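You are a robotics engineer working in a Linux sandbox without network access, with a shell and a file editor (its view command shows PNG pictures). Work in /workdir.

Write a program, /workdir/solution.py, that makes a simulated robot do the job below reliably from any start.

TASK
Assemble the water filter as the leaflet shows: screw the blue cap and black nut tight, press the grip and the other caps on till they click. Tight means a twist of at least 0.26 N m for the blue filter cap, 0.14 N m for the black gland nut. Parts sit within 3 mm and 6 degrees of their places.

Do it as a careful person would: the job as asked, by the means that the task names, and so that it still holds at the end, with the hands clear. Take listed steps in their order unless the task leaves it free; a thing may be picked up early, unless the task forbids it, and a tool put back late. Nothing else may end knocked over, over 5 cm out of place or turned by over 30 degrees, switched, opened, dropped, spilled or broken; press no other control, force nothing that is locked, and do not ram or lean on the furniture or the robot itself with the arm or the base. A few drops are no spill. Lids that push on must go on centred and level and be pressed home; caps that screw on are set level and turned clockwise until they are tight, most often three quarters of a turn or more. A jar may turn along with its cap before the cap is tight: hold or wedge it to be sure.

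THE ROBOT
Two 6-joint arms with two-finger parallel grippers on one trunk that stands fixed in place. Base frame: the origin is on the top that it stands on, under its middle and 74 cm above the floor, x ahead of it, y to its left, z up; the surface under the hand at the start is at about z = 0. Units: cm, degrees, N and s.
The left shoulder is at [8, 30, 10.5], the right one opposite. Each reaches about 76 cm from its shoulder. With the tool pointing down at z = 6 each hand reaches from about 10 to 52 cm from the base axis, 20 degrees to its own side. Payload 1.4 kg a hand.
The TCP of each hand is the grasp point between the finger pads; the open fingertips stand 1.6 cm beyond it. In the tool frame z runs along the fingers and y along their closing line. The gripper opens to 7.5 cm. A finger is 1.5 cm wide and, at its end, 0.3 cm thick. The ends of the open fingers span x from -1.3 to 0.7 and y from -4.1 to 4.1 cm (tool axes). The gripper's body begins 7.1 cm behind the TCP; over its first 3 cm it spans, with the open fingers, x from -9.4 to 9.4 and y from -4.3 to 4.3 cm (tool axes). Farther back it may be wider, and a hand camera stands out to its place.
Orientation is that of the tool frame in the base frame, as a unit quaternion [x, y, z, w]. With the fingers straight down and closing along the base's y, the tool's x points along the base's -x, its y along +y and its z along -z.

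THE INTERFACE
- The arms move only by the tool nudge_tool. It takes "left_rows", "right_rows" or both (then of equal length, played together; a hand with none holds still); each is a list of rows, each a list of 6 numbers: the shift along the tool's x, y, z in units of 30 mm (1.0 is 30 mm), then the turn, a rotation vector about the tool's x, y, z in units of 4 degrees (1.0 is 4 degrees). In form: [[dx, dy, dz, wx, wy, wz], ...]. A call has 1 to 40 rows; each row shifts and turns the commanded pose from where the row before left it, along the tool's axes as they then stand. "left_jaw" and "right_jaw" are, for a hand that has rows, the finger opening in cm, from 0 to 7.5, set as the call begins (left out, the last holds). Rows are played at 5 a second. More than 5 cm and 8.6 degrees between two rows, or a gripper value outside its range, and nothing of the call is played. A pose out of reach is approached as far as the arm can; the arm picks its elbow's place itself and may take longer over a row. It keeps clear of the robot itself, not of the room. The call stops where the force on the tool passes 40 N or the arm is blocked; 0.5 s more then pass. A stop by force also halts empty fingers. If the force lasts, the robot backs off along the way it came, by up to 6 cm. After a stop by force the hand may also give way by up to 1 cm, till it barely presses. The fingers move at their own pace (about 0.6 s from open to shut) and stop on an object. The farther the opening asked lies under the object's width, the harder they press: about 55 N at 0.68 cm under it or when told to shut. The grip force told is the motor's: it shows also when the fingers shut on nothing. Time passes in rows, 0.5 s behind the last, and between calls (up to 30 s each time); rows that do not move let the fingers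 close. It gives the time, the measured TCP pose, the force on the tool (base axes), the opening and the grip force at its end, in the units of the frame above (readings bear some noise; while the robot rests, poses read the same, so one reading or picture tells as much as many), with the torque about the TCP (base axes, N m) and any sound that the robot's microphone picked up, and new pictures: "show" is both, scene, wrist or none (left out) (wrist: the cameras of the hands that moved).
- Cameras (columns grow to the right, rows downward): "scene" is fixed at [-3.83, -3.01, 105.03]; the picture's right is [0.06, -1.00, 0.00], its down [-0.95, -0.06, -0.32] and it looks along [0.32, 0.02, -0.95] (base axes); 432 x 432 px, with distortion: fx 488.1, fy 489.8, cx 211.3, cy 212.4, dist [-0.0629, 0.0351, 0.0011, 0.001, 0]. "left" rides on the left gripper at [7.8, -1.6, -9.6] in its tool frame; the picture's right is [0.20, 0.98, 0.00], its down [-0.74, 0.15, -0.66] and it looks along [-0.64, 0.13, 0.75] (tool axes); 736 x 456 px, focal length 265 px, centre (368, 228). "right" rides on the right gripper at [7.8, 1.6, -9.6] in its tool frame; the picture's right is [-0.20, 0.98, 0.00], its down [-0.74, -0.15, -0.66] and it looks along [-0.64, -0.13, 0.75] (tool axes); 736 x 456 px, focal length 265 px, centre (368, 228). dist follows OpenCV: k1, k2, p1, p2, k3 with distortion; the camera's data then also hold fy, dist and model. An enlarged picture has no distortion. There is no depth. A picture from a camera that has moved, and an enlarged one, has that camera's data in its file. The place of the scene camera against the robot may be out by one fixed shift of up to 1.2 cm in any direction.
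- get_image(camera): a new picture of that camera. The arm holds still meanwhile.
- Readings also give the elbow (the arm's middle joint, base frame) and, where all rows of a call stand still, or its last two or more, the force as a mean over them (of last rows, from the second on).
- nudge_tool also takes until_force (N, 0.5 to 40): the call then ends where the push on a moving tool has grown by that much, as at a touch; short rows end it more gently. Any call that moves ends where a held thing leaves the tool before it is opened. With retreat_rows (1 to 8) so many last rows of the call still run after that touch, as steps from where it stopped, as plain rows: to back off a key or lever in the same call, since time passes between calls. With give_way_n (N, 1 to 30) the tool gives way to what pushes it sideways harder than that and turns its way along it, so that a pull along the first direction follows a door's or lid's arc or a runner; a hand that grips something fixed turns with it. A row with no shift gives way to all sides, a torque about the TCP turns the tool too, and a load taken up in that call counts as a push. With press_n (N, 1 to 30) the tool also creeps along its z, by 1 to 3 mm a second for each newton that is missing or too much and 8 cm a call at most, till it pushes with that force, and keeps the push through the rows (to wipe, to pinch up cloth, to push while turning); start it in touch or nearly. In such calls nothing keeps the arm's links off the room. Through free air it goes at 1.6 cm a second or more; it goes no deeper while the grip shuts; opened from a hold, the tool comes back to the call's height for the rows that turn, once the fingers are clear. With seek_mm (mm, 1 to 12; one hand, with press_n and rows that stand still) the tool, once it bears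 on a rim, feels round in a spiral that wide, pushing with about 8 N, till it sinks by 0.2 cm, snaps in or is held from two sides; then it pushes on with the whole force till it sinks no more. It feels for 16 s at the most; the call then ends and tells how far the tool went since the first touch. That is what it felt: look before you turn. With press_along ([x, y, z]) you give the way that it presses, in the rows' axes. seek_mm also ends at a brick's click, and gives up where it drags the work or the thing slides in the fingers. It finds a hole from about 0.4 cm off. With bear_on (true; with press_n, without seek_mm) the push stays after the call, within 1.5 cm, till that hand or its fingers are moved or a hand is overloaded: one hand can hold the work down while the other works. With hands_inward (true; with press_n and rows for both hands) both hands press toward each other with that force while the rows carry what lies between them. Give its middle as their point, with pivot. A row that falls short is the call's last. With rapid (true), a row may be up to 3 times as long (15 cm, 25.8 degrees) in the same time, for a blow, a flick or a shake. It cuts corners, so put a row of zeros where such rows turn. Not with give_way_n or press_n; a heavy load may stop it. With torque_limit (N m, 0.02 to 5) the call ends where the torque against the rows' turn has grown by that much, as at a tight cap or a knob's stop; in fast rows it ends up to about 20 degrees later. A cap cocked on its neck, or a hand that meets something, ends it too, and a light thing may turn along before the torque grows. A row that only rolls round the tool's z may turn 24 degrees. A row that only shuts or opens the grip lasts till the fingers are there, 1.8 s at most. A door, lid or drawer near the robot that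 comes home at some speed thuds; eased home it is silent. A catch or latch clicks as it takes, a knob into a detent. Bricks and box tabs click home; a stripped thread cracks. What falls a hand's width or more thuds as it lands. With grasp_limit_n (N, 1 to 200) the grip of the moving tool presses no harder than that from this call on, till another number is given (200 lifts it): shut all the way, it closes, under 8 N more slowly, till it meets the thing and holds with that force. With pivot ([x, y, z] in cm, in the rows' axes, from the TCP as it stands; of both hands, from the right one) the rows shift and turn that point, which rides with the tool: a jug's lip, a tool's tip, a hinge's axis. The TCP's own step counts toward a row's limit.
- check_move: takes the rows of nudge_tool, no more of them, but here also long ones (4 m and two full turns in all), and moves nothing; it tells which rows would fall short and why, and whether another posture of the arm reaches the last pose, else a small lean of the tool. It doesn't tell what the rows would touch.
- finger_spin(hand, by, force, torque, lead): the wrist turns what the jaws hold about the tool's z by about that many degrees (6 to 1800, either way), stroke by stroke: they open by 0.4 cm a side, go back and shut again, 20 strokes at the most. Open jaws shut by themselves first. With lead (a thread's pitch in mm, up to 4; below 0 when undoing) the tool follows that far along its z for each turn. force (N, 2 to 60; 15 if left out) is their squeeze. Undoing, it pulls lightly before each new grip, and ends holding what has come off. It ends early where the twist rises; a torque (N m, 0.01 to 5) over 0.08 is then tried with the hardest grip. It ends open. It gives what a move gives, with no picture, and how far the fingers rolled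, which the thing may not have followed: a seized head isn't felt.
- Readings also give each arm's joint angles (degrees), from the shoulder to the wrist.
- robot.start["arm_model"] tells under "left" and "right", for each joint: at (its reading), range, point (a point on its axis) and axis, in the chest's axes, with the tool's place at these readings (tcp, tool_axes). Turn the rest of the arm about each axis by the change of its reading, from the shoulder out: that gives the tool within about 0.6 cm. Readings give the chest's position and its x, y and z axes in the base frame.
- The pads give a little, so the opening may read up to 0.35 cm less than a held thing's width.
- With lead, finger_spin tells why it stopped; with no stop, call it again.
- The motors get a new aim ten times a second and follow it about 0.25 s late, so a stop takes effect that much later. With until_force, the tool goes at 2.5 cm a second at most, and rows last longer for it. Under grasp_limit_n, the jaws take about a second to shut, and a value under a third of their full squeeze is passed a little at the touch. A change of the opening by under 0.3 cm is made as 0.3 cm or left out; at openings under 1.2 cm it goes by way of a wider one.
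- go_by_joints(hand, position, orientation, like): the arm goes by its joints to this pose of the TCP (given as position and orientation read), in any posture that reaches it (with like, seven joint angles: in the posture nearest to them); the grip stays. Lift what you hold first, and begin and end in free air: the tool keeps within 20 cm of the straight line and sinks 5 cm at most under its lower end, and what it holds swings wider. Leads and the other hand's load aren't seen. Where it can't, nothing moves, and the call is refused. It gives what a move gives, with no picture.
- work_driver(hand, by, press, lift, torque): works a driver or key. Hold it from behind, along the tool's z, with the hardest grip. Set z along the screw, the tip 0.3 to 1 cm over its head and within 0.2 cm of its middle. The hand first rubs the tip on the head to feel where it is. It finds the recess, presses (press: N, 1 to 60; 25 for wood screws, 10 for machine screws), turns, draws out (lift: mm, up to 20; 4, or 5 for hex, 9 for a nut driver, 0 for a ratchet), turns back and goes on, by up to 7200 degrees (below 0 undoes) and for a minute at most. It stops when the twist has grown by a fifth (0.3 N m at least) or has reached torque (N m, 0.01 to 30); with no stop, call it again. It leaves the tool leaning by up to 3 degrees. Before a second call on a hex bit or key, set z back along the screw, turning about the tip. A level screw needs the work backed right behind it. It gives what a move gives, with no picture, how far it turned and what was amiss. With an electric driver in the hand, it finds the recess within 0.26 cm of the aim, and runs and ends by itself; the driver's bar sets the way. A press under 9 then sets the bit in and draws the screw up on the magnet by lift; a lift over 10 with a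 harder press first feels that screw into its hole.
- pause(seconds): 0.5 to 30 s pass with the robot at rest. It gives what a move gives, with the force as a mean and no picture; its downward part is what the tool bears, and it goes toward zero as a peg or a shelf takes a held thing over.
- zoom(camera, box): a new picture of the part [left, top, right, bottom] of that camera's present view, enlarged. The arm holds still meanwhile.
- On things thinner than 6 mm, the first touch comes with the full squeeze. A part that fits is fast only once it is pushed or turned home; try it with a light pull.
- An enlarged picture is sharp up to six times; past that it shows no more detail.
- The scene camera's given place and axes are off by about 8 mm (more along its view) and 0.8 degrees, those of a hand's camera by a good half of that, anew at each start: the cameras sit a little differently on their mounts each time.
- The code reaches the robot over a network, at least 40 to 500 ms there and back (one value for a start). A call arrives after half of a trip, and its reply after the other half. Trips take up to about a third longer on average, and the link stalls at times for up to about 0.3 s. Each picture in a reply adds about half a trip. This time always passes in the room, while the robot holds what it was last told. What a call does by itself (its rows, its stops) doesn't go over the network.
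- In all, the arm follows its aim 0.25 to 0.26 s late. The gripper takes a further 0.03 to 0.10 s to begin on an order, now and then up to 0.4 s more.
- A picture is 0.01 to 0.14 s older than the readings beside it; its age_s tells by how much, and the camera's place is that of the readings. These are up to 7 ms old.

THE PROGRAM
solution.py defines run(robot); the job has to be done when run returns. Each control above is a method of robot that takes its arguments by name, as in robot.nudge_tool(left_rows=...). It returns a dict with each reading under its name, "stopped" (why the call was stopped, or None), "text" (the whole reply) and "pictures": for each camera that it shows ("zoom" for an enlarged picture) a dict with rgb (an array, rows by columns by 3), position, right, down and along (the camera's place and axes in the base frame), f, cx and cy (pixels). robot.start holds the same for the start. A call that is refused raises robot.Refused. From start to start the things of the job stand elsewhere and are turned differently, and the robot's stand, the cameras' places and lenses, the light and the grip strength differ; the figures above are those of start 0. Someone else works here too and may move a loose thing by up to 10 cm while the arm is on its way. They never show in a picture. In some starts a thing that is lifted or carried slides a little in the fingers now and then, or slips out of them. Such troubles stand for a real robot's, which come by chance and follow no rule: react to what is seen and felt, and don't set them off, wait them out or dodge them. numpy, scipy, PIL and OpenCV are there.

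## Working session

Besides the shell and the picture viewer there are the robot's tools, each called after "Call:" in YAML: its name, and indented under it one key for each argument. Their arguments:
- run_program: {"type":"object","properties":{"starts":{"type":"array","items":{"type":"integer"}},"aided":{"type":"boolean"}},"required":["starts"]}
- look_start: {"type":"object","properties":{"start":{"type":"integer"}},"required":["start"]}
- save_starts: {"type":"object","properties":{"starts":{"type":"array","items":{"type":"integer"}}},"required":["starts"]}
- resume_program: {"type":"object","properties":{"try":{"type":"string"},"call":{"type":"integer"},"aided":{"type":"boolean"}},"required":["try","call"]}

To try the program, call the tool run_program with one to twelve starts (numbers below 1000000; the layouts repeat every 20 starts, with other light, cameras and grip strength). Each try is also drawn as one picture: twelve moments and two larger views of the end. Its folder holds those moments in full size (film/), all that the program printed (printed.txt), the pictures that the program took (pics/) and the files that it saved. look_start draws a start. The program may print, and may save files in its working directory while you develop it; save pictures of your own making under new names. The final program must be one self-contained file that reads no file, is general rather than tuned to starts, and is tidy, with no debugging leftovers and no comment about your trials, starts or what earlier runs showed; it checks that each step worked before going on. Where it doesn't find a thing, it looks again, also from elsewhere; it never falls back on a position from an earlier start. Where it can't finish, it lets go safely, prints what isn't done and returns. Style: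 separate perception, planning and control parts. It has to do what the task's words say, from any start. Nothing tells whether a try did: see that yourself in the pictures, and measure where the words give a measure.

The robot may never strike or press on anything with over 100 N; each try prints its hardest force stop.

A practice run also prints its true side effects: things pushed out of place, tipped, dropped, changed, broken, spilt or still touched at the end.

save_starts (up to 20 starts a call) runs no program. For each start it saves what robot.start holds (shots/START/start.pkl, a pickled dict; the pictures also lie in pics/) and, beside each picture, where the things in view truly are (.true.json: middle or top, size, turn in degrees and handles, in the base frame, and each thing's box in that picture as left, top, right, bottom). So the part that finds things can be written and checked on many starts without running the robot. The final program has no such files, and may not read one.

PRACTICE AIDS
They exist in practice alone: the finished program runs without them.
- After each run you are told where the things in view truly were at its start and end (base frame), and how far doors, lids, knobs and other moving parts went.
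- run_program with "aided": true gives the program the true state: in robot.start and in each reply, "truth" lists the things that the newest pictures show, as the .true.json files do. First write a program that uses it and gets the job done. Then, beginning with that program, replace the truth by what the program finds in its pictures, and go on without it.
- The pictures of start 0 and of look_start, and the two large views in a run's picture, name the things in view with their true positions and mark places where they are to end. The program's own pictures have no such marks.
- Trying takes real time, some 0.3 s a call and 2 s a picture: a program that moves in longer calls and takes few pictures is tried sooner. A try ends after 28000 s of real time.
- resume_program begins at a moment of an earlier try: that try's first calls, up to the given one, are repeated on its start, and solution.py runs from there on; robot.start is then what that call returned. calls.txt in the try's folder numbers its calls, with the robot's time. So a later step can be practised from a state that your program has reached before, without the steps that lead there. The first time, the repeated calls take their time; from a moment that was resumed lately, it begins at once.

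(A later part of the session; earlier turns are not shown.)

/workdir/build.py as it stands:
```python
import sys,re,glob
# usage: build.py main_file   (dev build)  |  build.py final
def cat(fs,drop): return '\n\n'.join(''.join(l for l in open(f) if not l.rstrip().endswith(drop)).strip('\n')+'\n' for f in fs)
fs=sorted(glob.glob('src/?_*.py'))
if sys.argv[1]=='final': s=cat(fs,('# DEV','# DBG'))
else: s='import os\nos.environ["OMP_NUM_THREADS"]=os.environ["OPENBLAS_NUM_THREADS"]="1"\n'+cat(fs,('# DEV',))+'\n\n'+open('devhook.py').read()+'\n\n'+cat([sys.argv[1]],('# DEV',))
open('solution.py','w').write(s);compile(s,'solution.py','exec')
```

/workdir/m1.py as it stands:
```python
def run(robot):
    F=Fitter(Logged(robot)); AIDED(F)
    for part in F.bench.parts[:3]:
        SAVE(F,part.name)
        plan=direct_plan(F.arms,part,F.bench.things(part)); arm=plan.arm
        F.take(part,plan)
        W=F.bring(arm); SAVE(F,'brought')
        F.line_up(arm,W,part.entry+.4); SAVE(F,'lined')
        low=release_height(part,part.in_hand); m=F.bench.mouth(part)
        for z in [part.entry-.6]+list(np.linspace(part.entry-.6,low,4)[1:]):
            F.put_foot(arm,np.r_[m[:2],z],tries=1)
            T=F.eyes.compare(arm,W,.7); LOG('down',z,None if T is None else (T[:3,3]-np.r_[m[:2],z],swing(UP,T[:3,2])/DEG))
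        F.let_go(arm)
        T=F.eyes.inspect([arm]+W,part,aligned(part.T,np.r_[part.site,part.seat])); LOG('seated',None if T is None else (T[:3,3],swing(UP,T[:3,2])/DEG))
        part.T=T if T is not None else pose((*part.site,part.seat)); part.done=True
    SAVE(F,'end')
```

```bash
cd /workdir && ls && wc -l src/*.py devhook.py m1.py build.py
```

```text
ba.py
build.py
cams1.pkl
cams2.pkl
dev.py
devhook.py
fitbody.py
fitfing.py
fitparts.py
fitrail.py
gen1.py
gen2.py
kin.py
l8.py
m1.py
m_collect.py
mont.py
pics
runs
shots
solution.py
src
start0
t1.py
t10.py
t2.py
t3.py
t4.py
t5.py
t6.py
t7.py
t8.py
t9.py
tr.py
v
  243 src/a_geom.py
  136 src/b_shapes.py
  223 src/c_vision.py
  178 src/d_arm.py
  158 src/e_motion.py
   34 src/f_look.py
   87 src/g_grasp.py
  142 src/h_eyes.py
   67 src/i_moves.py
   84 src/j_skills.py
   62 devhook.py
   16 m1.py
    7 build.py
 1437 total
```

```bash
cd /workdir && cat src/a_geom.py src/b_shapes.py
```

```text
import math

import cv2
import numpy as np
from scipy.sparse.csgraph import dijkstra
from scipy.spatial import ConvexHull
from scipy.spatial.transform import Rotation

# =====================================================================================================================
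# GEOMETRY (cm and radians; a pose is a 4 x 4 matrix)
# =====================================================================================================================

X, Y, UP = np.eye(3)
DEG = math.pi / 180


def unit(v):
    v = np.asarray(v, float)
    return v / np.maximum(np.linalg.norm(v, axis=-1, keepdims=True), 1e-12)


def norm(v):
    return float(np.linalg.norm(v))


def angle(a, b):
    return math.acos(float(np.clip(unit(a) @ unit(b), -1, 1)))


def rot(v):
    return cv2.Rodrigues(np.asarray(v, float))[0]


def rotvec(R):
    return Rotation.from_matrix(R).as_rotvec()


def swing(a, b):
    """The shortest turn that takes direction a to direction b, as a rotation vector."""
    axis = np.cross(a, b)
    if norm(axis) < 1e-9:
        axis = np.cross(a, X if abs(unit(a)[0]) < 0.9 else Y)
    return unit(axis) * angle(a, b)


def pose(p=(0, 0, 0), R=None):
    T = np.eye(4)
    T[:3, 3] = p
    if R is not None:
        T[:3, :3] = R
    return T


def axis_pose(p, axis):
    return pose(p, rot(swing(UP, axis)))


def inv(T):
    return pose(-T[:3, :3].T @ T[:3, 3], T[:3, :3].T)


def apply(T, points):
    return np.asarray(points, float) @ T[:3, :3].T + T[:3, 3]


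def shifted(T, by):
    return pose(T[:3, 3] + by, T[:3, :3])


def twisted(T, twist, about):
    """T shifted by twist[:3] and turned by twist[3:] about a point."""
    R = rot(twist[3:])
    return pose(R @ (T[:3, 3] - about) + about + twist[:3], R @ T[:3, :3])


def twist_between(A, B, about=None):
    """The twist that takes pose A to pose B."""
    about = A[:3, 3] if about is None else about
    return np.r_[apply(B @ inv(A), about) - about, rotvec(B[:3, :3] @ A[:3, :3].T)]


def spread(shift, turn):
    """A covariance of a twist, from standard deviations in cm and degrees."""
    return np.diag(np.r_[np.broadcast_to(shift, 3), np.broadcast_to(turn, 3) * DEG] ** 2)


def frame_change(R):
    return np.kron(np.eye(2), R)


def lever(offset):
    """Turns a twist about a point into the same twist about the point that lies `offset` farther."""
    M = np.eye(6)
    M[:3, 3:] = np.cross(np.eye(3), offset).T
    return M


OTHER, GREEN, WOOD, GREY, DARK, BLUE, RED, ORANGE, YELLOW, CREAM = range(10)


class Lathe:
    """A solid of revolution about an upright axis, given by its profile [(radius, height), ...]."""

    def __init__(self, colour, profile, at=(0, 0)):
        self.profile = np.array(profile, float)
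        self.colours = np.broadcast_to(colour, len(profile) - 1)
        self.at = np.r_[at, 0.0]
        self.radius = self.profile[:, 0].max()
        self.low, self.high = self.profile[:, 1].min(), self.profile[:, 1].max()
        self.centre = self.at + UP * (self.low + self.high) / 2
        self.bound = math.hypot(self.radius, (self.high - self.low) / 2)

    def hit(self, eye, rays):
        """How far each ray goes till it meets the solid, and the colour there."""
        ex, ey, ez = eye - self.at
        dx, dy, dz = rays.T
        (r0, z0), (r1, z1) = self.profile[:-1].T[:, :, None], self.profile[1:].T[:, :, None]
        flat = np.abs(z1 - z0) < 1e-6
        slope = (r1 - r0) / np.where(flat, 1, z1 - z0)
        ra, rb = r0 + slope * (ez - z0), slope * dz
        a, b, c = dx * dx + dy * dy - rb * rb, ex * dx + ey * dy - ra * rb, ex * ex + ey * ey - ra * ra
        with np.errstate(divide="ignore", invalid="ignore"):
            root = np.sqrt(b * b - a * c)
            both = np.stack([(-b - root) / a, (-b + root) / a])
            side = np.where((both > 0) & ((ez + both * dz - z0) * (ez + both * dz - z1) <= 0), both, np.inf).min(0)
            s = (z0 - ez) / dz
            r = np.hypot(ex + s * dx, ey + s * dy)
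            far = np.where(flat, np.where((s > 0) & ((r - r0) * (r - r1) <= 0), s, np.inf), side)
        return far.min(0), self.colours[far.argmin(0)]

    def edges(self, eye, step):
        """Points and tangents of the circles and side lines, and whether each shows only as an outline."""
        out = []
        e = eye - self.at
        bearing, reach = math.atan2(e[1], e[0]), math.hypot(e[0], e[1])
        along = unit(np.diff(self.profile, axis=0))
        for k, (r, z) in enumerate(self.profile):
            if r > 0 and not (k and k == len(along) and np.allclose(self.profile[0], (r, z))):
                n = int(np.clip(2 * math.pi * r / step, 12, 90))
                a = (np.arange(n) + 0.5) * 2 * math.pi / n + bearing
                smooth = 0 < k < len(along) and along[k - 1] @ along[k] > 0.8 and self.colours[k - 1] == self.colours[k]
                out.append((np.c_[r * np.cos(a), r * np.sin(a), np.full(n, z)], np.c_[-np.sin(a), np.cos(a), 0 * a],
                            np.full(n, smooth)))
        for (r0, z0), (r1, z1) in zip(self.profile[:-1], self.profile[1:]):
            apex = r0 + (r1 - r0) * (e[2] - z0) / (z1 - z0) if z1 > z0 + 1e-6 else math.inf
            if abs(apex) < reach:
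                n = int(np.clip(math.hypot(r1 - r0, z1 - z0) / step, 1, 40))
                s = (np.arange(n)[:, None] + 0.5) / n
                for sign in (1, -1):
                    a = bearing + sign * math.acos(apex / reach)
                    p0, p1 = (np.array([r * math.cos(a), r * math.sin(a), z]) for r, z in ((r0, z0), (r1, z1)))
                    out.append((p0 + s * (p1 - p0), np.tile(unit(p1 - p0), (n, 1)), np.zeros(n, bool)))
        points, tangents, smooth = (np.concatenate(c) for c in zip(*out))
        return points + self.at, tangents, smooth

    def balls(self, size=0.5):
        """Balls (x, y, z, radius) that line the cylinder that holds the solid."""
        r = self.radius - 0.7 * size
        a = np.linspace(0, 2 * math.pi, max(1, round(4 * r) + 4 * (r > 0.2)), endpoint=False)
        levels = np.linspace(self.low + 0.7 * size, self.high - 0.7 * size, 2 + int((self.high - self.low) / 2.5))
        return np.array([(r * math.cos(b), r * math.sin(b), z, size) for z in levels for b in a])

    def gap(self, points):
        """Distance to the cylinder that holds the solid (below 0 inside)."""
        q = points - self.centre
        d = np.stack([np.hypot(q[..., 0], q[..., 1]) - self.radius, np.abs(q[..., 2]) - (self.high - self.low) / 2])
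        return np.linalg.norm(np.maximum(d, 0), axis=0) + np.minimum(d.max(0), 0)


class Hull:
    """A convex solid, given by its corners."""

    def __init__(self, colour, corners, top=None):
        self.corners = np.array(corners, float)
        self.centre = self.corners.mean(0)
        self.bound = np.linalg.norm(self.corners - self.centre, axis=1).max()
        hull = ConvexHull(self.corners)
        self.planes = np.unique(hull.equations.round(6), axis=0)
        self.colours = np.where(self.planes[:, 2] > 0.99, colour if top is None else top, colour)
        self.lines = []
        for i, (face, neighbours) in enumerate(zip(hull.simplices, hull.neighbors)):
            for k, j in enumerate(neighbours):
                bend = hull.equations[i, :3] @ hull.equations[j, :3]
                if j > i and bend < 0.9999:
                    self.lines.append((*self.corners[np.delete(face, k)], bend > 0.8))

    def hit(self, eye, rays):
        height = (self.planes[:, :3] @ eye + self.planes[:, 3])[:, None]
        rate = self.planes[:, :3] @ rays.T
        with np.errstate(divide="ignore", invalid="ignore"):
            s = -height / rate
        enter, leave = np.where(rate < 0, s, -np.inf), np.where(rate >= 0, s, np.inf).min(0)
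        far = enter.max(0)
        return np.where((far < leave) & (far > 0), far, np.inf), self.colours[enter.argmax(0)]

    def edges(self, eye, step):
        out = []
        for p0, p1, smooth in self.lines:
            n = int(np.clip(norm(p1 - p0) / (1.5 * step), 1, 70))
            out.append((p0 + (np.arange(n)[:, None] + 0.5) / n * (p1 - p0), np.tile(unit(p1 - p0), (n, 1)),
                        np.full(n, smooth)))
        return tuple(np.concatenate(c) for c in zip(*out))

    def gap(self, points):
        return (points @ self.planes[:, :3].T + self.planes[:, 3]).max(-1)


def box(colour, xs, ys, zs, top=None):
    return Hull(colour, [(x, y, z) for x in xs for y in ys for z in zs], top)


def tube(colour, inner, outer, low, high, at=(0, 0)):
    return Lathe(colour, [(outer, low), (outer, high), (inner, high), (inner, low)], at)


class Thing:
    """Solids that move together."""

    def __init__(self, solids, T=None):
        self.solids = solids
        self.T = np.eye(4) if T is None else T

    def at(self, T):
        return Thing(self.solids, T)

    def gap(self, points):
        local = apply(inv(self.T), points)
        return np.min([solid.gap(local) for solid in self.solids], axis=0)


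def cast(things, eye, rays):
    """For each ray: how far it goes, the colour that it meets, and the index of the thing."""
    far, colour, which = np.full(len(rays), np.inf), np.zeros(len(rays), int), np.full(len(rays), -1)
    for k, thing in enumerate(things):
        e, d = apply(inv(thing.T), eye), rays @ thing.T[:3, :3]
        for solid in thing.solids:
            to = solid.centre - e
            near = np.flatnonzero(to @ to - np.maximum(d @ to, 0) ** 2 < solid.bound ** 2 + 1e-6)
            if len(near):
                s, c = solid.hit(e, d[near])
                first = s < far[near]
                far[near[first]], colour[near[first]], which[near[first]] = s[first], c[first], k
    return far, colour, which
from src.a_geom import *  # DEV
# =====================================================================================================================
# SHAPES: the fixtures, the parts and the hand. The work frame has its origin on the table under the pump body's middle.
# =====================================================================================================================

BOARD_TOP, FLOOR, RIM, INLET_RIM = 1.5, 3.3, 11.0, 6.1
BIG, PUMP, INLET = (0, -5.6), (0, 1.8), (0, 7.0)
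CORE_STAND, PISTON_STAND, BALL_STAND, GASKET_STAND, EMPTY_STAND = (9, -26), (9, 17), (-4, 16), (-3, -17), (9, -17)


def socket(inner, outer, low, high, at):
    return Lathe(GREY, [(outer, low), (outer, high - 0.03), (inner + 0.12, high), (inner, high - 0.12), (inner, low)], at)


def nest_side(corners):
    return Hull(WOOD, [(x, y, z) for x, y, top in corners for z in (BOARD_TOP, top)])


NEST = ((4.07, 10.07, 2.9), (3.06, 9.06, 2.9), (2.83, 8.85, 2.5))
TABLE = Thing([box(WOOD, (-60, 45), (-90, 75), (-3, 0))])
BOARD = Thing([box(WOOD, (-7.5, 13.5), (-44, 44), (0, BOARD_TOP), GREEN)]
              + [nest_side([(s * x, t * y, z) for x, y, z in NEST for t in (1, -1)]) for s in (1, -1)]
              + [nest_side([(t * x, s * y, z) for x, y, z in NEST for t in (1, -1)]) for s in (1, -1)]
              + [socket(2.05, 2.6, BOARD_TOP, 2.65, EMPTY_STAND), socket(0.96, 1.5, BOARD_TOP, 3.46, CORE_STAND),
                 socket(1.06, 1.56, BOARD_TOP, 3.02, PISTON_STAND),
                 Lathe(GREY, [(0.66, BOARD_TOP), (0.66, 2.57), (0.3, 2.57)], BALL_STAND)]
              + [box(WOOD, np.add(GASKET_STAND[0], xs), np.add(GASKET_STAND[1], (-2.25, 2.25)), (BOARD_TOP, 2.3))
                 for xs in ((-1.65, -0.9), (0.9, 1.65))])
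BODY = Thing([Hull(GREY, [(s * x, t * y, z) for x, y, z in ((2.78, 8.77, BOARD_TOP), (2.78, 8.77, 3.05), (2.6, 8.6, FLOOR))
                          for s in (1, -1) for t in (1, -1)]),
              box(GREY, (-0.4, 0.4), (-3.1, 0.3), (FLOOR, 8.08)), socket(2.04, 2.55, FLOOR, RIM, BIG),
              socket(1.05, 1.6, FLOOR, RIM, PUMP), socket(1.06, 1.6, FLOOR, INLET_RIM, INLET)])


def finger_section(z, thickness):
    back = 1.6 - z
    return [(x, y, z) for x in (0.62, -0.55 - 0.9 * back) for y in (0.041 * back - 0.02, thickness)]


FINGER = [np.array(finger_section(1.6, 0.26) + finger_section(-0.95, 0.66)),
          np.array(finger_section(-0.95, 0.66) + finger_section(-5.15, 2.35) + finger_section(-5.9, 2.35))]
PALM = box(DARK, (-9.4, 0.9), (-6.3, 6.3), (-10, -5.9))
FINGER_BALLS = [(x, y, z, r) for z, y, r, xs in (
    (1.42, 0.13, 0.2, (0.45, -0.45)), (0.9, 0.2, 0.25, (0.42, -0.3, -0.95)), (0.2, 0.29, 0.3, (0.36, -0.6, -1.5)),
    (-0.7, 0.4, 0.38, (0.28, -1, -2.2)), (-1.8, 0.62, 0.58, (0.1, -1.5, -2.9)), (-3.1, 0.9, 0.85, (-0.1, -2, -3.8)),
    (-4.9, 1.35, 1.3, (-0.4, -3, -5.5)), (-6, 1.35, 1.4, (-8.3,))) for x in xs]


def hand_solids(gap):
    return [Hull(DARK, (piece + (0, gap / 2, 0)) * (1, s, 1)) for s in (1, -1) for piece in FINGER]


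def hand_balls(side, gap):
    """Balls (x, y, z, radius) in the tool frame that cover the wrist, the camera and the fingers."""
    y = -1.6 if side == "left" else 1.6
    balls = [(-4.4, 0, z, 3.4) for z in (-18, -14.5, -11)] + [(-8, 0, -10, 2.4)]
    balls += [(8.7, 1.1 * y, -10.7, 2.9), (4.4, 0.7 * y, -11.5, 1.4), (1.2, 0.4 * y, -11.8, 1.4)]
    balls += [(x, y, -7.7, 2.2) for x in (-7.9, -4.4, -0.9) for y in (-3.3, 0, 3.3)]
    return np.array(balls + [(x, s * (gap / 2 + y), z, r) for s in (1, -1) for x, y, z, r in FINGER_BALLS], float)


def peg(radius, low, high, bevel):
    return [(0, low), (radius - bevel, low), (radius, low + bevel), (radius, high - bevel), (radius - bevel, high), (0, high)]


def spout(colour, radius, low, high):
    return Lathe([colour, colour, colour, GREY],
                 [(radius, low), (radius, high - 0.13), (radius - 0.13, high), (0.27, high), (0, high)])


class Part:
    """A part of the filter. Its own frame has the origin at its foot and z along its axis.

    It is gripped `grip_at` above its foot. Its foot comes in from the side at the height `over`, meets what takes it at
    `entry` and ends at `seat`. `onto` is the earlier part that takes it, if the body doesn't."""

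    def __init__(self, name, colour, solids, grip_at, site, over, entry, seat, finish="slide", onto=None, stand=None,
                 squeeze=200, twist=None):
        self.name, self.colour, self.solids, self.grip_at = name, colour, solids, grip_at
        self.site, self.over, self.entry, self.seat, self.finish, self.onto = site, over, entry, seat, finish, onto
        self.squeeze, self.twist = squeeze, twist
        self.height, self.radius = max(s.high for s in solids), max(s.radius for s in solids)
        self.width = 2 * max(s.radius for s in solids if s.low <= grip_at <= s.high)
        self.T = None if stand is None else pose(stand)
        self.in_stand = stand is not None
        self.in_hand = None
        self.done = False
        self.balls = np.vstack([solid.balls() for solid in solids])
        self.corners = np.vstack([solid.balls(0.0)[:, :3] for solid in solids])

    def thing(self, T=None):
        return Thing(self.solids, self.T if T is None else T)

    def middle(self, T=None):
        return apply(self.T if T is None else T, UP * self.height / 2)

    def balls_in_hand(self):
        return np.c_[apply(self.in_hand, self.balls[:, :3]), self.balls[:, 3]]


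def leaflet_parts():
    """The parts in the leaflet's order."""
    cartridge = Part("cartridge", BLUE, [Lathe(
        [BLUE, BLUE, BLUE, CREAM, BLUE, BLUE, BLUE, BLUE, CREAM],
        [(0.94, 0), (1.86, 0), (1.97, 0.11), (1.97, 0.68), (1.97, 8.27), (1.97, 9.1), (1.06, 9.1), (0.94, 8.98), (0.94, 8.27),
         (0.94, 0)])], 7.6, BIG, RIM, RIM, FLOOR)
    core = Part("carbon core", DARK, [Lathe(DARK, peg(0.885, 0, 9.7, 0.12))], 8.1, BIG, 12.4, 12.4, FLOOR, onto=cartridge,
                stand=(*CORE_STAND, BOARD_TOP))
    gasket = Part("gasket", RED, [Lathe(RED, [(2.03, 0), (2.5, 0), (2.5, 0.57), (2.13, 0.57), (2.03, 0.47), (2.03, 0)])],
                  0.3, BIG, 13.0, 12.4, RIM, onto=cartridge, stand=(*GASKET_STAND, 2.3), squeeze=8)
    blue = Part("blue cap", BLUE, [
        Lathe(BLUE, [(0, 3.6), (2.04, 3.6), (2.04, 1.6), (2.6, 1.6), (2.6, 0.1), (2.7, 0), (2.89, 0), (2.89, 3.96),
                     (2.69, 4.16), (0.59, 4.16)]), spout(BLUE, 0.59, 4.16, 6.17)],
        2.4, BIG, 13.0, 11.6, 10.0, "screw", twist=0.26)
    orange = Part("orange cap", ORANGE, [Lathe(ORANGE, [(0, 1.55), (0.65, 1.55), (0.65, 0.1), (0.75, 0), (0.99, 0),
                                                        (0.99, 1.74), (0.84, 1.89), (0, 1.89)])],
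                  0.9, BIG, 16.2, 16.17, 14.65, "click", onto=blue)
    strainer = Part("strainer", GREY, [Lathe([GREY, OTHER, OTHER, GREY, GREY], peg(1.0, 0, 3.8, 0.12))], 2.6, INLET,
                    INLET_RIM, INLET_RIM, FLOOR)
    yellow = Part("yellow cap", YELLOW, [
        Lathe(YELLOW, [(0, 1.87), (1.1, 1.87), (1.1, 0.89), (1.65, 0.89), (1.65, 0.1), (1.75, 0), (1.95, 0), (1.95, 2.15),
                       (1.8, 2.3), (0.48, 2.3)]), spout(YELLOW, 0.48, 2.3, 4.1)],
        1.2, INLET, 7.1, INLET_RIM, 5.2, "click")
    ball = Part("valve ball", GREY, [Lathe(OTHER, [(round(0.7 * math.sin(a), 4), 0.7 - 0.7 * math.cos(a))
                                                   for a in np.linspace(0, math.pi, 11)])],
                0.55, PUMP, RIM, RIM, FLOOR, stand=(*BALL_STAND, 2.4))
    piston = Part("piston", GREY, [Lathe(GREY, peg(1.0, 0, 1.22, 0.1)),
                                   Lathe([OTHER, GREY, GREY], [(0.5, 1.22), (0.5, 11.08), (0.38, 11.2), (0, 11.2)])],
                  8.5, PUMP, RIM, RIM, FLOOR + 1.4, stand=(*PISTON_STAND, BOARD_TOP))
    nut = Part("black nut", DARK, [Lathe(DARK, [(0.55, 1.8), (0.55, 1.05), (1.66, 1.05), (1.66, 0), (1.91, 0), (1.91, 1.8),
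                                                (0.55, 1.8)])],
               0.9, PUMP, 15.9, 14.85, 10.0, "screw", onto=piston, twist=0.14)
    grip = Part("red grip", RED, [Lathe(RED, [(0, 1.25), (0.55, 1.25), (0.55, 0), (1.91, 0), (1.91, 1.58), (1.55, 2.04),
                                              (0.78, 2.29), (0, 2.3)])],
                0.85, PUMP, 15.9, 15.9, 14.65, "click", onto=piston)
    return [cartridge, core, gasket, blue, orange, strainer, yellow, ball, piston, nut, grip]
```

```bash
cd /workdir && cat src/c_vision.py src/d_arm.py
```

```text
from src.a_geom import *  # DEV
# =====================================================================================================================
# PERCEPTION: pictures, and fitting shapes to their edges
# =====================================================================================================================

TURNS = 8


def colour_labels(rgb, gains):
    """Names the colour of each pixel, after the camera's cast is taken out."""
    smooth = cv2.GaussianBlur(rgb.astype(np.float32), (0, 0), 0.8) * np.float32(gains) / 255
    hue, sat, val = cv2.split(cv2.cvtColor(smooth, cv2.COLOR_RGB2HSV))
    hue = np.where(hue > 300, hue - 360, hue)
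    labels = np.full(hue.shape, GREY, np.uint8)
    lit = val > 0.07
    for colour, low, high, least in ((GREEN, 85, 190, 0.09), (WOOD, 20, 65, 0.2), (BLUE, 200, 245, 0.42),
                                     (RED, -20, 12, 0.4), (ORANGE, 12, 32, 0.68), (YELLOW, 42, 66, 0.58)):
        labels[lit & (hue >= low) & (hue < high) & (sat > least)] = colour
    return labels


class View:
    """A picture with the pose T of its camera (x to the right, y down, z ahead)."""

    def __init__(self, picture, T, gains=(1, 1, 1)):
        self.rgb = np.asarray(picture["rgb"])
        self.f, self.centre = picture["f"], np.array([picture["cx"], picture["cy"]]) - 0.5
        self.size = np.array(self.rgb.shape[1::-1])
        self.T = T
        self.labels = colour_labels(self.rgb, gains)
        self.tone = cv2.GaussianBlur(np.sqrt(self.rgb.astype(np.float32) + 12), (0, 0), 0.8)
        self._edge_distance = None

    @property
    def eye(self):
        return self.T[:3, 3]

    def project(self, points):
        q = apply(inv(self.T), points)
        return q[..., :2] / np.maximum(q[..., 2:], 1e-3) * self.f + self.centre

    def rays(self, pixels):
        q = (np.asarray(pixels, float) - self.centre) / self.f
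        return unit(np.concatenate([q, np.ones_like(q[..., :1])], -1)) @ self.T[:3, :3].T

    def on_level(self, pixels, z):
        rays = self.rays(pixels)
        return self.eye + rays * ((z - self.eye[2]) / np.minimum(rays[..., 2:], -1e-3))

    def inside(self, pixels, margin=3):
        return np.all((pixels >= margin) & (pixels <= self.size - 1 - margin), axis=-1)

    def flow(self, points):
        """How each point's pixel moves with the point (n x 2 x 3)."""
        q = apply(inv(self.T), points)
        J = np.zeros((len(q), 2, 3))
        J[:, 0, 0] = J[:, 1, 1] = 1
        J[:, :, 2] = -q[:, :2] / q[:, 2:]
        return J @ self.T[:3, :3].T * (self.f / q[:, 2])[:, None, None]

    def lookup(self, image, pixels, layer=None):
        u = np.clip((pixels[..., 0] + 0.5).astype(int), 0, self.size[0] - 1)
        v = np.clip((pixels[..., 1] + 0.5).astype(int), 0, self.size[1] - 1)
        return image[v, u] if layer is None else image[layer, v, u]

    def edge_distance(self):
        """For each of TURNS directions, the distance of each pixel from an edge that faces that way."""
        if self._edge_distance is None:
            tone = cv2.GaussianBlur(self.tone, (0, 0), 0.7)
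            gx, gy = cv2.Sobel(tone, cv2.CV_32F, 1, 0) / 8, cv2.Sobel(tone, cv2.CV_32F, 0, 1) / 8
            edges = cv2.Canny((gx * 1000).astype(np.int16), (gy * 1000).astype(np.int16), 70, 140, L2gradient=True) > 0
            facing = np.arctan2(2 * (gx * gy).sum(2), (gx * gx - gy * gy).sum(2)) * TURNS / (2 * math.pi)
            self._edge_distance = np.stack([
                np.minimum(cv2.distanceTransform(
                    np.uint8(~(edges & (np.abs((facing - k + TURNS / 2) % TURNS - TURNS / 2) < 0.95))), cv2.DIST_L2, 3),
                    60) * 4 for k in range(TURNS)]).astype(np.uint8)
        return self._edge_distance


def alike(seen, meant):
    """Whether a pixel's label is what a surface of the colour `meant` shows."""
    return (seen == meant) | ((meant == DARK) & (seen == GREY)) | ((meant == CREAM) & ((seen == WOOD) | (seen == GREY)))


class Outline:
    """The edges of some things that a view should show, where the other things don't hide them."""

    def __init__(self, view, things, others, about, spacing=5.0):
        points, tangents, smooth = [], [], []
        for thing in things:
            eye = apply(inv(thing.T), view.eye)
            for solid in thing.solids:
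                p, t, s = solid.edges(eye, spacing * max(norm(solid.centre - eye), 8) / view.f)
                points.append(apply(thing.T, p)), tangents.append(t @ thing.T[:3, :3].T), smooth.append(s)
        points, tangents, smooth = (np.concatenate(c) for c in (points, tangents, smooth))
        keep = view.inside(view.project(points)) & ((points - view.eye) @ view.T[:3, 2] > 2)
        points, tangents, smooth = points[keep], tangents[keep], smooth[keep]
        pixels, flow = view.project(points), view.flow(points)
        normals = unit(np.einsum("nij,nj->ni", flow, tangents))[:, ::-1] * (1, -1)
        depth = np.linalg.norm(points - view.eye, axis=1)
        beside = np.array([-3.0, -0.5, 0.5, 3.0])[:, None, None] * normals + pixels
        far, colour, which = (a.reshape(4, -1) for a in cast(things + others, view.eye, view.rays(beside.reshape(-1, 2))))
        slack = 0.08 + 2 * depth / view.f
        nearest, farthest = far[1:3].min(0), far[1:3].max(0)
        keep = (farthest > depth - slack) & ~((which >= len(things)) & (far < depth - 0.5)).any(0)
        keep &= (nearest < depth + 3 * slack) & (~smooth | (farthest > depth + 0.5))
        self.points, self.pixels, self.normals = points[keep], pixels[keep], normals[keep]
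        self.colours = colour[1:3, keep]
        self.border = (farthest > depth + 0.3)[keep] | (self.colours[0] != self.colours[1])
        arms = self.points - about
        self.flow = np.concatenate([flow[keep], np.cross(arms[:, None], flow[keep])], axis=2)
        self.view = view

    def __len__(self):
        return len(self.points)

    def colour_step(self, pixels, normals, colours, reach):
        """+1 where the colours on both sides of an edge are as meant, -1 where they are swapped."""
        before, after = (self.view.lookup(self.view.labels, pixels + s * reach * normals) for s in (-1, 1))
        return (alike(before, colours[0]) * 1.0 - alike(after, colours[0]) + alike(after, colours[1])
                - alike(before, colours[1])) / np.maximum((colours != OTHER).sum(0), 1)

    def score(self, twists, width, most=260):
        """How well the picture bears out the outline, for each of many twists."""
        pick = np.linspace(0, len(self) - 1, min(most, len(self))).astype(int)
        normals = self.normals[pick]
        pixels = self.pixels[pick] + (twists @ self.flow[pick].reshape(-1, 6).T).reshape(len(twists), -1, 2)
        layer = np.round(np.arctan2(normals[:, 1], normals[:, 0]) * TURNS / math.pi).astype(int) % TURNS
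        near = np.exp(-0.5 * (np.arange(256) / 4 / width) ** 2)[self.view.lookup(self.view.edge_distance(), pixels, layer)]
        step = self.colour_step(pixels, normals, self.colours[:, pick], 1 + 1.5 * width)
        return ((near * np.where(self.border[pick], 1, 0.6) + step) * self.view.inside(pixels, 0)).sum(1) * len(self) / len(pick)

    def measure(self, width):
        """For each point: how far along its normal the picture's edge lies, and how clear that edge is."""
        reach = math.ceil(2.5 * width + 1.5)
        offsets = np.arange(-reach, reach + 0.1, 0.5)
        lines = self.pixels[:, None] + offsets[:, None] * self.normals[:, None]
        across = self.normals[:, None, ::-1] * (1, -1)
        tone = sum(cv2.remap(self.view.tone, (lines + s * across).astype(np.float32), None, cv2.INTER_LINEAR,
                             borderMode=cv2.BORDER_REPLICATE) for s in (-1.2, 0, 1.2)) / 3
        slope = np.linalg.norm(tone[:, 2:] - tone[:, :-2], axis=2)
        left, mid, right = slope[:, :-2], slope[:, 1:-1], slope[:, 2:]
        places = offsets[2:-2] + 0.25 * (right - left) / np.maximum(2 * mid - left - right, 1e-6)
        clear = np.where((mid > left) & (mid >= right), np.clip((mid - 0.08) / (mid + 0.35), 0, 1), 0)
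        step = self.colour_step(lines[:, 2:-2], self.normals[:, None], self.colours[:, :, None], 2.0)
        clear = clear * (1 + 0.7 * step)
        best = np.argmax(clear * np.exp(-0.5 * (offsets[2:-2] / (1.3 * width)) ** 2), axis=1)
        rows = np.arange(len(self))
        clear = clear[rows, best]
        return np.where(clear > 0, places[rows, best], 0), clear


class Fit:
    """Moves things, all as one, till their edges lie on those of one or more views."""

    def __init__(self, things, scenes, about, prior):
        self.things, self.scenes = things, scenes
        self.about, self.prior = np.asarray(about, float), prior
        self.twist = np.zeros(6)
        self.cov = prior
        self.support, self.count, self.score = 0.0, 0, -math.inf

    @property
    def motion(self):
        return twisted(np.eye(4), self.twist, self.about)

    @property
    def T(self):
        return self.motion @ self.things[0].T

    def outlines(self, spacing=5.0):
        moved = [thing.at(self.motion @ thing.T) for thing in self.things]
        found = (Outline(view, moved, others, self.about + self.twist[:3], spacing) for view, others in self.scenes)
        return [outline for outline in found if len(outline)]

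    def advance(self, step):
        self.twist = np.r_[self.twist[:3] + step[:3], rotvec(rot(step[3:]) @ rot(self.twist[3:]))]

    def search(self, seed=0, samples=700):
        """Looks for the best match anywhere within the prior, from coarse to fine."""
        rng = np.random.default_rng(seed)
        cov, stiffness = self.prior * 1.3, np.linalg.inv(self.prior)
        for _ in range(7):
            outlines = self.outlines(7.0)
            if not outlines:
                break
            flow = np.concatenate([np.einsum("ni,nij->nj", o.normals, o.flow) for o in outlines])
            width = max(1.2, 0.4 * math.sqrt(np.median(np.einsum("ni,ij,nj->n", flow, cov, flow))))
            steps = rng.standard_normal((samples, 6)) @ np.linalg.cholesky(cov + 1e-12 * np.eye(6)).T
            steps[0] = 0
            total = steps + self.twist
            scores = sum(o.score(steps, width) for o in outlines) / len(flow)
            order = np.argsort(0.006 * np.einsum("ni,ij,nj->n", total, stiffness, total) - scores)
            elite = steps[order[:samples // 25]]
            middle = np.average(elite, axis=0, weights=1 / np.arange(1, len(elite) + 1))
            cov = 0.15 * cov + (elite - middle).T @ (elite - middle) / len(elite)
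            self.advance(middle)
            if width <= 1.2:
                break
        return self

    def refine(self, widths=(2.5, 1.8, 1.2, 1.0)):
        """Pulls the outline onto the nearest edges."""
        stiffness = np.linalg.inv(self.prior)
        for width in widths:
            outlines = self.outlines()
            if not outlines:
                self.support, self.count = 0.0, 0
                break
            J = np.concatenate([np.einsum("ni,nij->nj", o.normals, o.flow) for o in outlines])
            miss, clear = (np.concatenate(c) for c in zip(*(o.measure(width) for o in outlines)))
            step = np.zeros(6)
            for scale in (1.0, 0.7, 0.5, 0.5):
                weight = clear / (1 + ((miss - J @ step) / (scale * width + 0.2)) ** 2) ** 2 / max(1.0, len(J) / 60)
                H = J.T @ (J * weight[:, None]) * 4 + stiffness
                step = np.linalg.solve(H, J.T @ (weight * miss) * 4 - stiffness @ self.twist)
            self.advance(step)
            border = np.concatenate([o.border for o in outlines])
            held = (np.abs(miss - J @ step) < 1.2) & (clear > 0.15)
            self.cov, self.count = np.linalg.inv(H), int(held.sum())
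            self.support = float(np.average(held, weights=np.where(border, 1, 0.4)))
            self.score = sum(o.score(step[None], 1.2)[0] for o in outlines) / len(J)
        return self
from src.c_vision import *  # DEV
from src.b_shapes import *  # DEV
# =====================================================================================================================
# KINEMATICS, and what the pictures teach about the arm's errors
# =====================================================================================================================

JOINTS = [0, 1, 3, 4, 5, 6]


def read_pose(reply, side):
    return pose(reply[side + "_position"], Rotation.from_quat(reply[side + "_orientation"]).as_matrix())


def camera_pose(picture):
    axes = np.c_[picture["right"], picture["down"], picture["along"]]
    return pose(picture["position"], Rotation.from_matrix(axes).as_matrix())


class Chain:
    """The arm as its motors read it, in the base frame. Every method takes many postures at once."""

    def __init__(self, start, side):
        model = start["arm_model"][side]
        chest = pose(start["chest position"], np.array(start["chest axes"]).T)
        self.home, self.limits = (np.radians(np.array(model[key])[JOINTS]) for key in ("at", "range"))
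        self.points = apply(chest, np.array(model["point"])[JOINTS])
        self.axes = unit(np.array(model["axis"])[JOINTS] @ chest[:3, :3].T)
        self.tool = chest @ pose(model["tcp"], Rotation.from_matrix(np.array(model["tool_axes"]).T).as_matrix())
        self.cross = np.cross(np.eye(3), self.axes[:, None])
        (self.straight_tool,), (axes,), (points,) = self.forward(np.zeros((1, 6)))
        self.straight_points, self.wrist_sign = [*points[:4], np.r_[points[5, 0], points[4, 1:]]], np.sign(axes[4, 0])

    def forward(self, q):
        """The tool's pose, and each joint's axis and a point on it."""
        R, p = np.tile(np.eye(3), (len(q), 1, 1)), np.zeros((len(q), 3))
        axes, points = np.empty((2, len(q), 6, 3))
        for k, K in enumerate(self.cross):
            axes[:, k], points[:, k] = R @ self.axes[k], R @ self.points[k] + p
            turn = (q[:, k] - self.home[k])[:, None, None]
            R = R @ (np.eye(3) + np.sin(turn) * K + (1 - np.cos(turn)) * K @ K)
            p = points[:, k] - R @ self.points[k]
        T = np.tile(np.eye(4), (len(q), 1, 1))
        T[:, :3, :3], T[:, :3, 3] = R, p
        return T @ self.tool, axes, points

    def solve(self, goals):
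        """The postures that reach the goals, joint limits aside, and which goals are within reach."""
        motion = goals @ inv(self.straight_tool)
        base, shoulder, elbow, hinge, wrist = self.straight_points
        place = motion[:, :3, :3] @ wrist + motion[:, :3, 3] - base
        yaw, sign = np.arctan2(place[:, 1], place[:, 0]), self.wrist_sign
        R = Rotation.from_rotvec(-yaw[:, None] * UP).as_matrix() @ motion[:, :3, :3]
        pitch, bend = np.arctan2(sign * R[:, 0, 1], sign * R[:, 2, 1]), np.arccos(np.clip(R[:, 1, 1], -1, 1))
        roll = np.arctan2(sign * R[:, 1, 0], -sign * R[:, 1, 2])
        upper, fore, last, rise = (complex(v[2], v[0]) for v in (elbow - shoulder, hinge - elbow, wrist - hinge, shoulder - base))
        span = place[:, 2] + 1j * np.hypot(place[:, 0], place[:, 1]) - rise - last * np.exp(1j * pitch)
        cosine = (np.abs(span) ** 2 - abs(upper) ** 2 - abs(fore) ** 2) / (2 * abs(upper * fore))
        fold = np.arccos(np.clip(cosine, -1, 1)) - np.angle(fore / upper)
        lift = np.angle(span / (upper + fore * np.exp(1j * fold)))
        q = np.c_[yaw * np.sign(self.axes[0, 2]), lift, fold, pitch - lift - fold, bend, roll]
        T, axes, points = self.forward(q)
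        turn = np.cross(T[:, :3, :3], goals[:, :3, :3], axis=1).sum(2) / 2
        J = np.concatenate([np.cross(axes, T[:, None, :3, 3] - points), 25 * axes], axis=2)
        miss = np.c_[goals[:, :3, 3] - T[:, :3, 3], 25 * turn]
        q += np.linalg.solve(J @ J.swapaxes(1, 2) + 0.5 * np.eye(6), J @ miss[..., None])[..., 0]
        return (q + math.pi) % (2 * math.pi) - math.pi, np.abs(cosine) < 0.97

    def leeway(self, q):
        return np.minimum(q - self.limits[:, 0], self.limits[:, 1] - q).min(-1)


class Arm:
    """One arm: its readings, and a Kalman filter over the errors between them and the hand's true pose.

    The errors are joint offsets, sag of four joints under the arm's weight, a twist of the base, a fixed twist of the
    tool, and a twist of the tool that holds only near the present posture."""

    OFFSET, SAG, BASE, TOOL, LOCAL = slice(0, 6), slice(6, 10), slice(10, 16), slice(16, 22), slice(22, 28)
    LOCAL_SPREAD = np.r_[[0.09] * 3, [0.2 * DEG] * 3]

    def __init__(self, start, side):
        self.side, self.chain = side, Chain(start, side)
        self.work = np.eye(4)
        self.errors = np.zeros(28)
        self.errors[self.SAG] = np.array([0.06, 0.12, 0.22, 0.35]) * DEG
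        self.errors[14] = -0.8 * DEG
        self.doubt = np.diag(np.r_[np.array([0.8, 0.7, 1.0, 1.8, 2.0, 3.6, 0.04, 0.06, 0.08, 0.25]) * DEG, [0.7] * 3,
                                   [0.5 * DEG] * 3, [0.25] * 3, [0.4 * DEG] * 3, self.LOCAL_SPREAD] ** 2)
        self.told_mount = inv(read_pose(start, side)) @ camera_pose(start["pictures"][side])
        self.mount_count = 1
        self.mount = self.told_mount
        self.gains = np.ones(3)
        self.held = None
        self.q = self.chain.home
        self.read(start)

    def read(self, reply):
        self.gap, self.force = reply[self.side + "_finger_gap"], np.array(reply[self.side + "_force"])
        self.grip = reply[self.side + "_finger_force"]
        self.note(read_pose(reply, self.side))
        if self.side in reply["pictures"]:
            self.mount_count += 1
            seen = inv(self.reading) @ camera_pose(reply["pictures"][self.side])
            step = twist_between(self.told_mount, seen) / self.mount_count
            self.told_mount = twisted(self.told_mount, step, self.told_mount[:3, 3])

    def note(self, reading):
        q = self.chain.solve(reading[None])[0][0]
        keep = np.ones(28)
        keep[self.LOCAL] = math.exp(-norm((q - self.q) * [1, 1, 1, 1, 0.7, 0.5]) / 0.9 - 0.01)
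        self.errors *= keep
        self.doubt *= np.outer(keep, keep)
        self.doubt[self.LOCAL, self.LOCAL] += np.diag((1 - keep[self.LOCAL] ** 2) * self.LOCAL_SPREAD ** 2)
        self.reading, self.q = reading, q
        self.T = self.true_poses(q[None])[0]

    def bend(self, q, errors):
        T, axes, points = self.chain.forward(q)
        masses = np.stack([(points[:, 1] + points[:, 2]) / 2, (points[:, 2] + points[:, 3]) / 2,
                           0.4 * T[:, :3, 3] + 0.6 * points[:, 4]], axis=1)
        weights = np.array([[1.2, 1, 1.2], [0, 1, 1.2], [0, 0, 1.2], [0, 0, 1.2]]) * 0.098
        torque = np.einsum("njmi,nji,jm->nj", np.cross(UP, masses[:, None] - points[:, 1:5, None]), axes[:, 1:5], weights)
        return errors[self.OFFSET] + np.pad(torque * errors[self.SAG], ((0, 0), (1, 1)))

    def ends(self, errors):
        return (self.work @ twisted(np.eye(4), errors[self.BASE], self.chain.points[0]),
                twisted(np.eye(4), errors[self.TOOL] + errors[self.LOCAL], np.zeros(3)))

    def true_poses(self, q, errors=None):
        errors = self.errors if errors is None else errors
        base, tool = self.ends(errors)
        return base @ self.chain.forward(q + self.bend(q, errors))[0] @ tool

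    def postures(self, goals):
        """The readings at which the hand truly has these poses, and how far each is from a joint limit."""
        base, tool = self.ends(self.errors)
        bent, found = self.chain.solve(inv(base) @ np.asarray(goals) @ inv(tool))
        q = bent - self.bend(bent - self.errors[self.OFFSET], self.errors)
        return q, np.where(found, self.chain.leeway(q), -1.0)

    def sensitivity(self):
        return np.array([twist_between(self.T, self.true_poses(self.q[None], self.errors + 1e-4 * e)[0]) * 1e4
                         for e in np.eye(28)]).T

    def pose_doubt(self):
        H = self.sensitivity()
        return H @ self.doubt @ H.T

    def learn(self, seen, prior, posterior):
        """Takes in a pose of the hand that was fitted to a picture, starting from the present pose with that prior."""
        information = np.linalg.inv(posterior) - np.linalg.inv(prior) + 1e-6 * np.eye(6)
        noise = np.linalg.inv(information) + spread(0.02, 0.05)
        pull = np.linalg.solve(information, np.linalg.solve(prior, twist_between(self.T, seen)))
        before = self.errors.copy()
        for _ in range(3):
            H = self.sensitivity()
            gain = self.doubt @ H.T @ np.linalg.inv(H @ self.doubt @ H.T + noise)
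            self.errors = before + gain @ (twist_between(self.T, seen) + pull + H @ (self.errors - before))
            self.T = self.true_poses(self.q[None])[0]
        self.doubt = self.doubt - gain @ H @ self.doubt
        self.doubt = (self.doubt + self.doubt.T) / 2

    def hand(self):
        return Thing(hand_solids(self.gap) + [PALM], self.T)

    def balls(self, q, gap=None, load=True):
        """Balls (n x m x 4) that cover the forearm, the hand and what it holds, at each of n postures."""
        local = hand_balls(self.side, self.gap if gap is None else gap)
        if load and self.held is not None:
            local = np.vstack([local, self.held.balls_in_hand()])
        base, tool = self.ends(self.errors)
        T, _, points = self.chain.forward(q + self.bend(q, self.errors))
        T, points = base @ T @ tool, apply(base, points)
        hand = np.einsum("nij,mj->nmi", T[:, :3, :3], local[:, :3]) + T[:, None, :3, 3]
        links = [points[:, a] + s * (points[:, a + 1] - points[:, a]) for a in (1, 2) for s in (0, 0.2, 0.4, 0.6, 0.8)]
        centres = np.concatenate([np.stack(links + [points[:, 3], points[:, 4]], axis=1), hand], axis=1)
        radii = np.r_[[4.5] * 12, local[:, 3]]
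        return np.concatenate([centres, np.broadcast_to(radii[:, None], (len(q), len(radii), 1))], axis=2)
```

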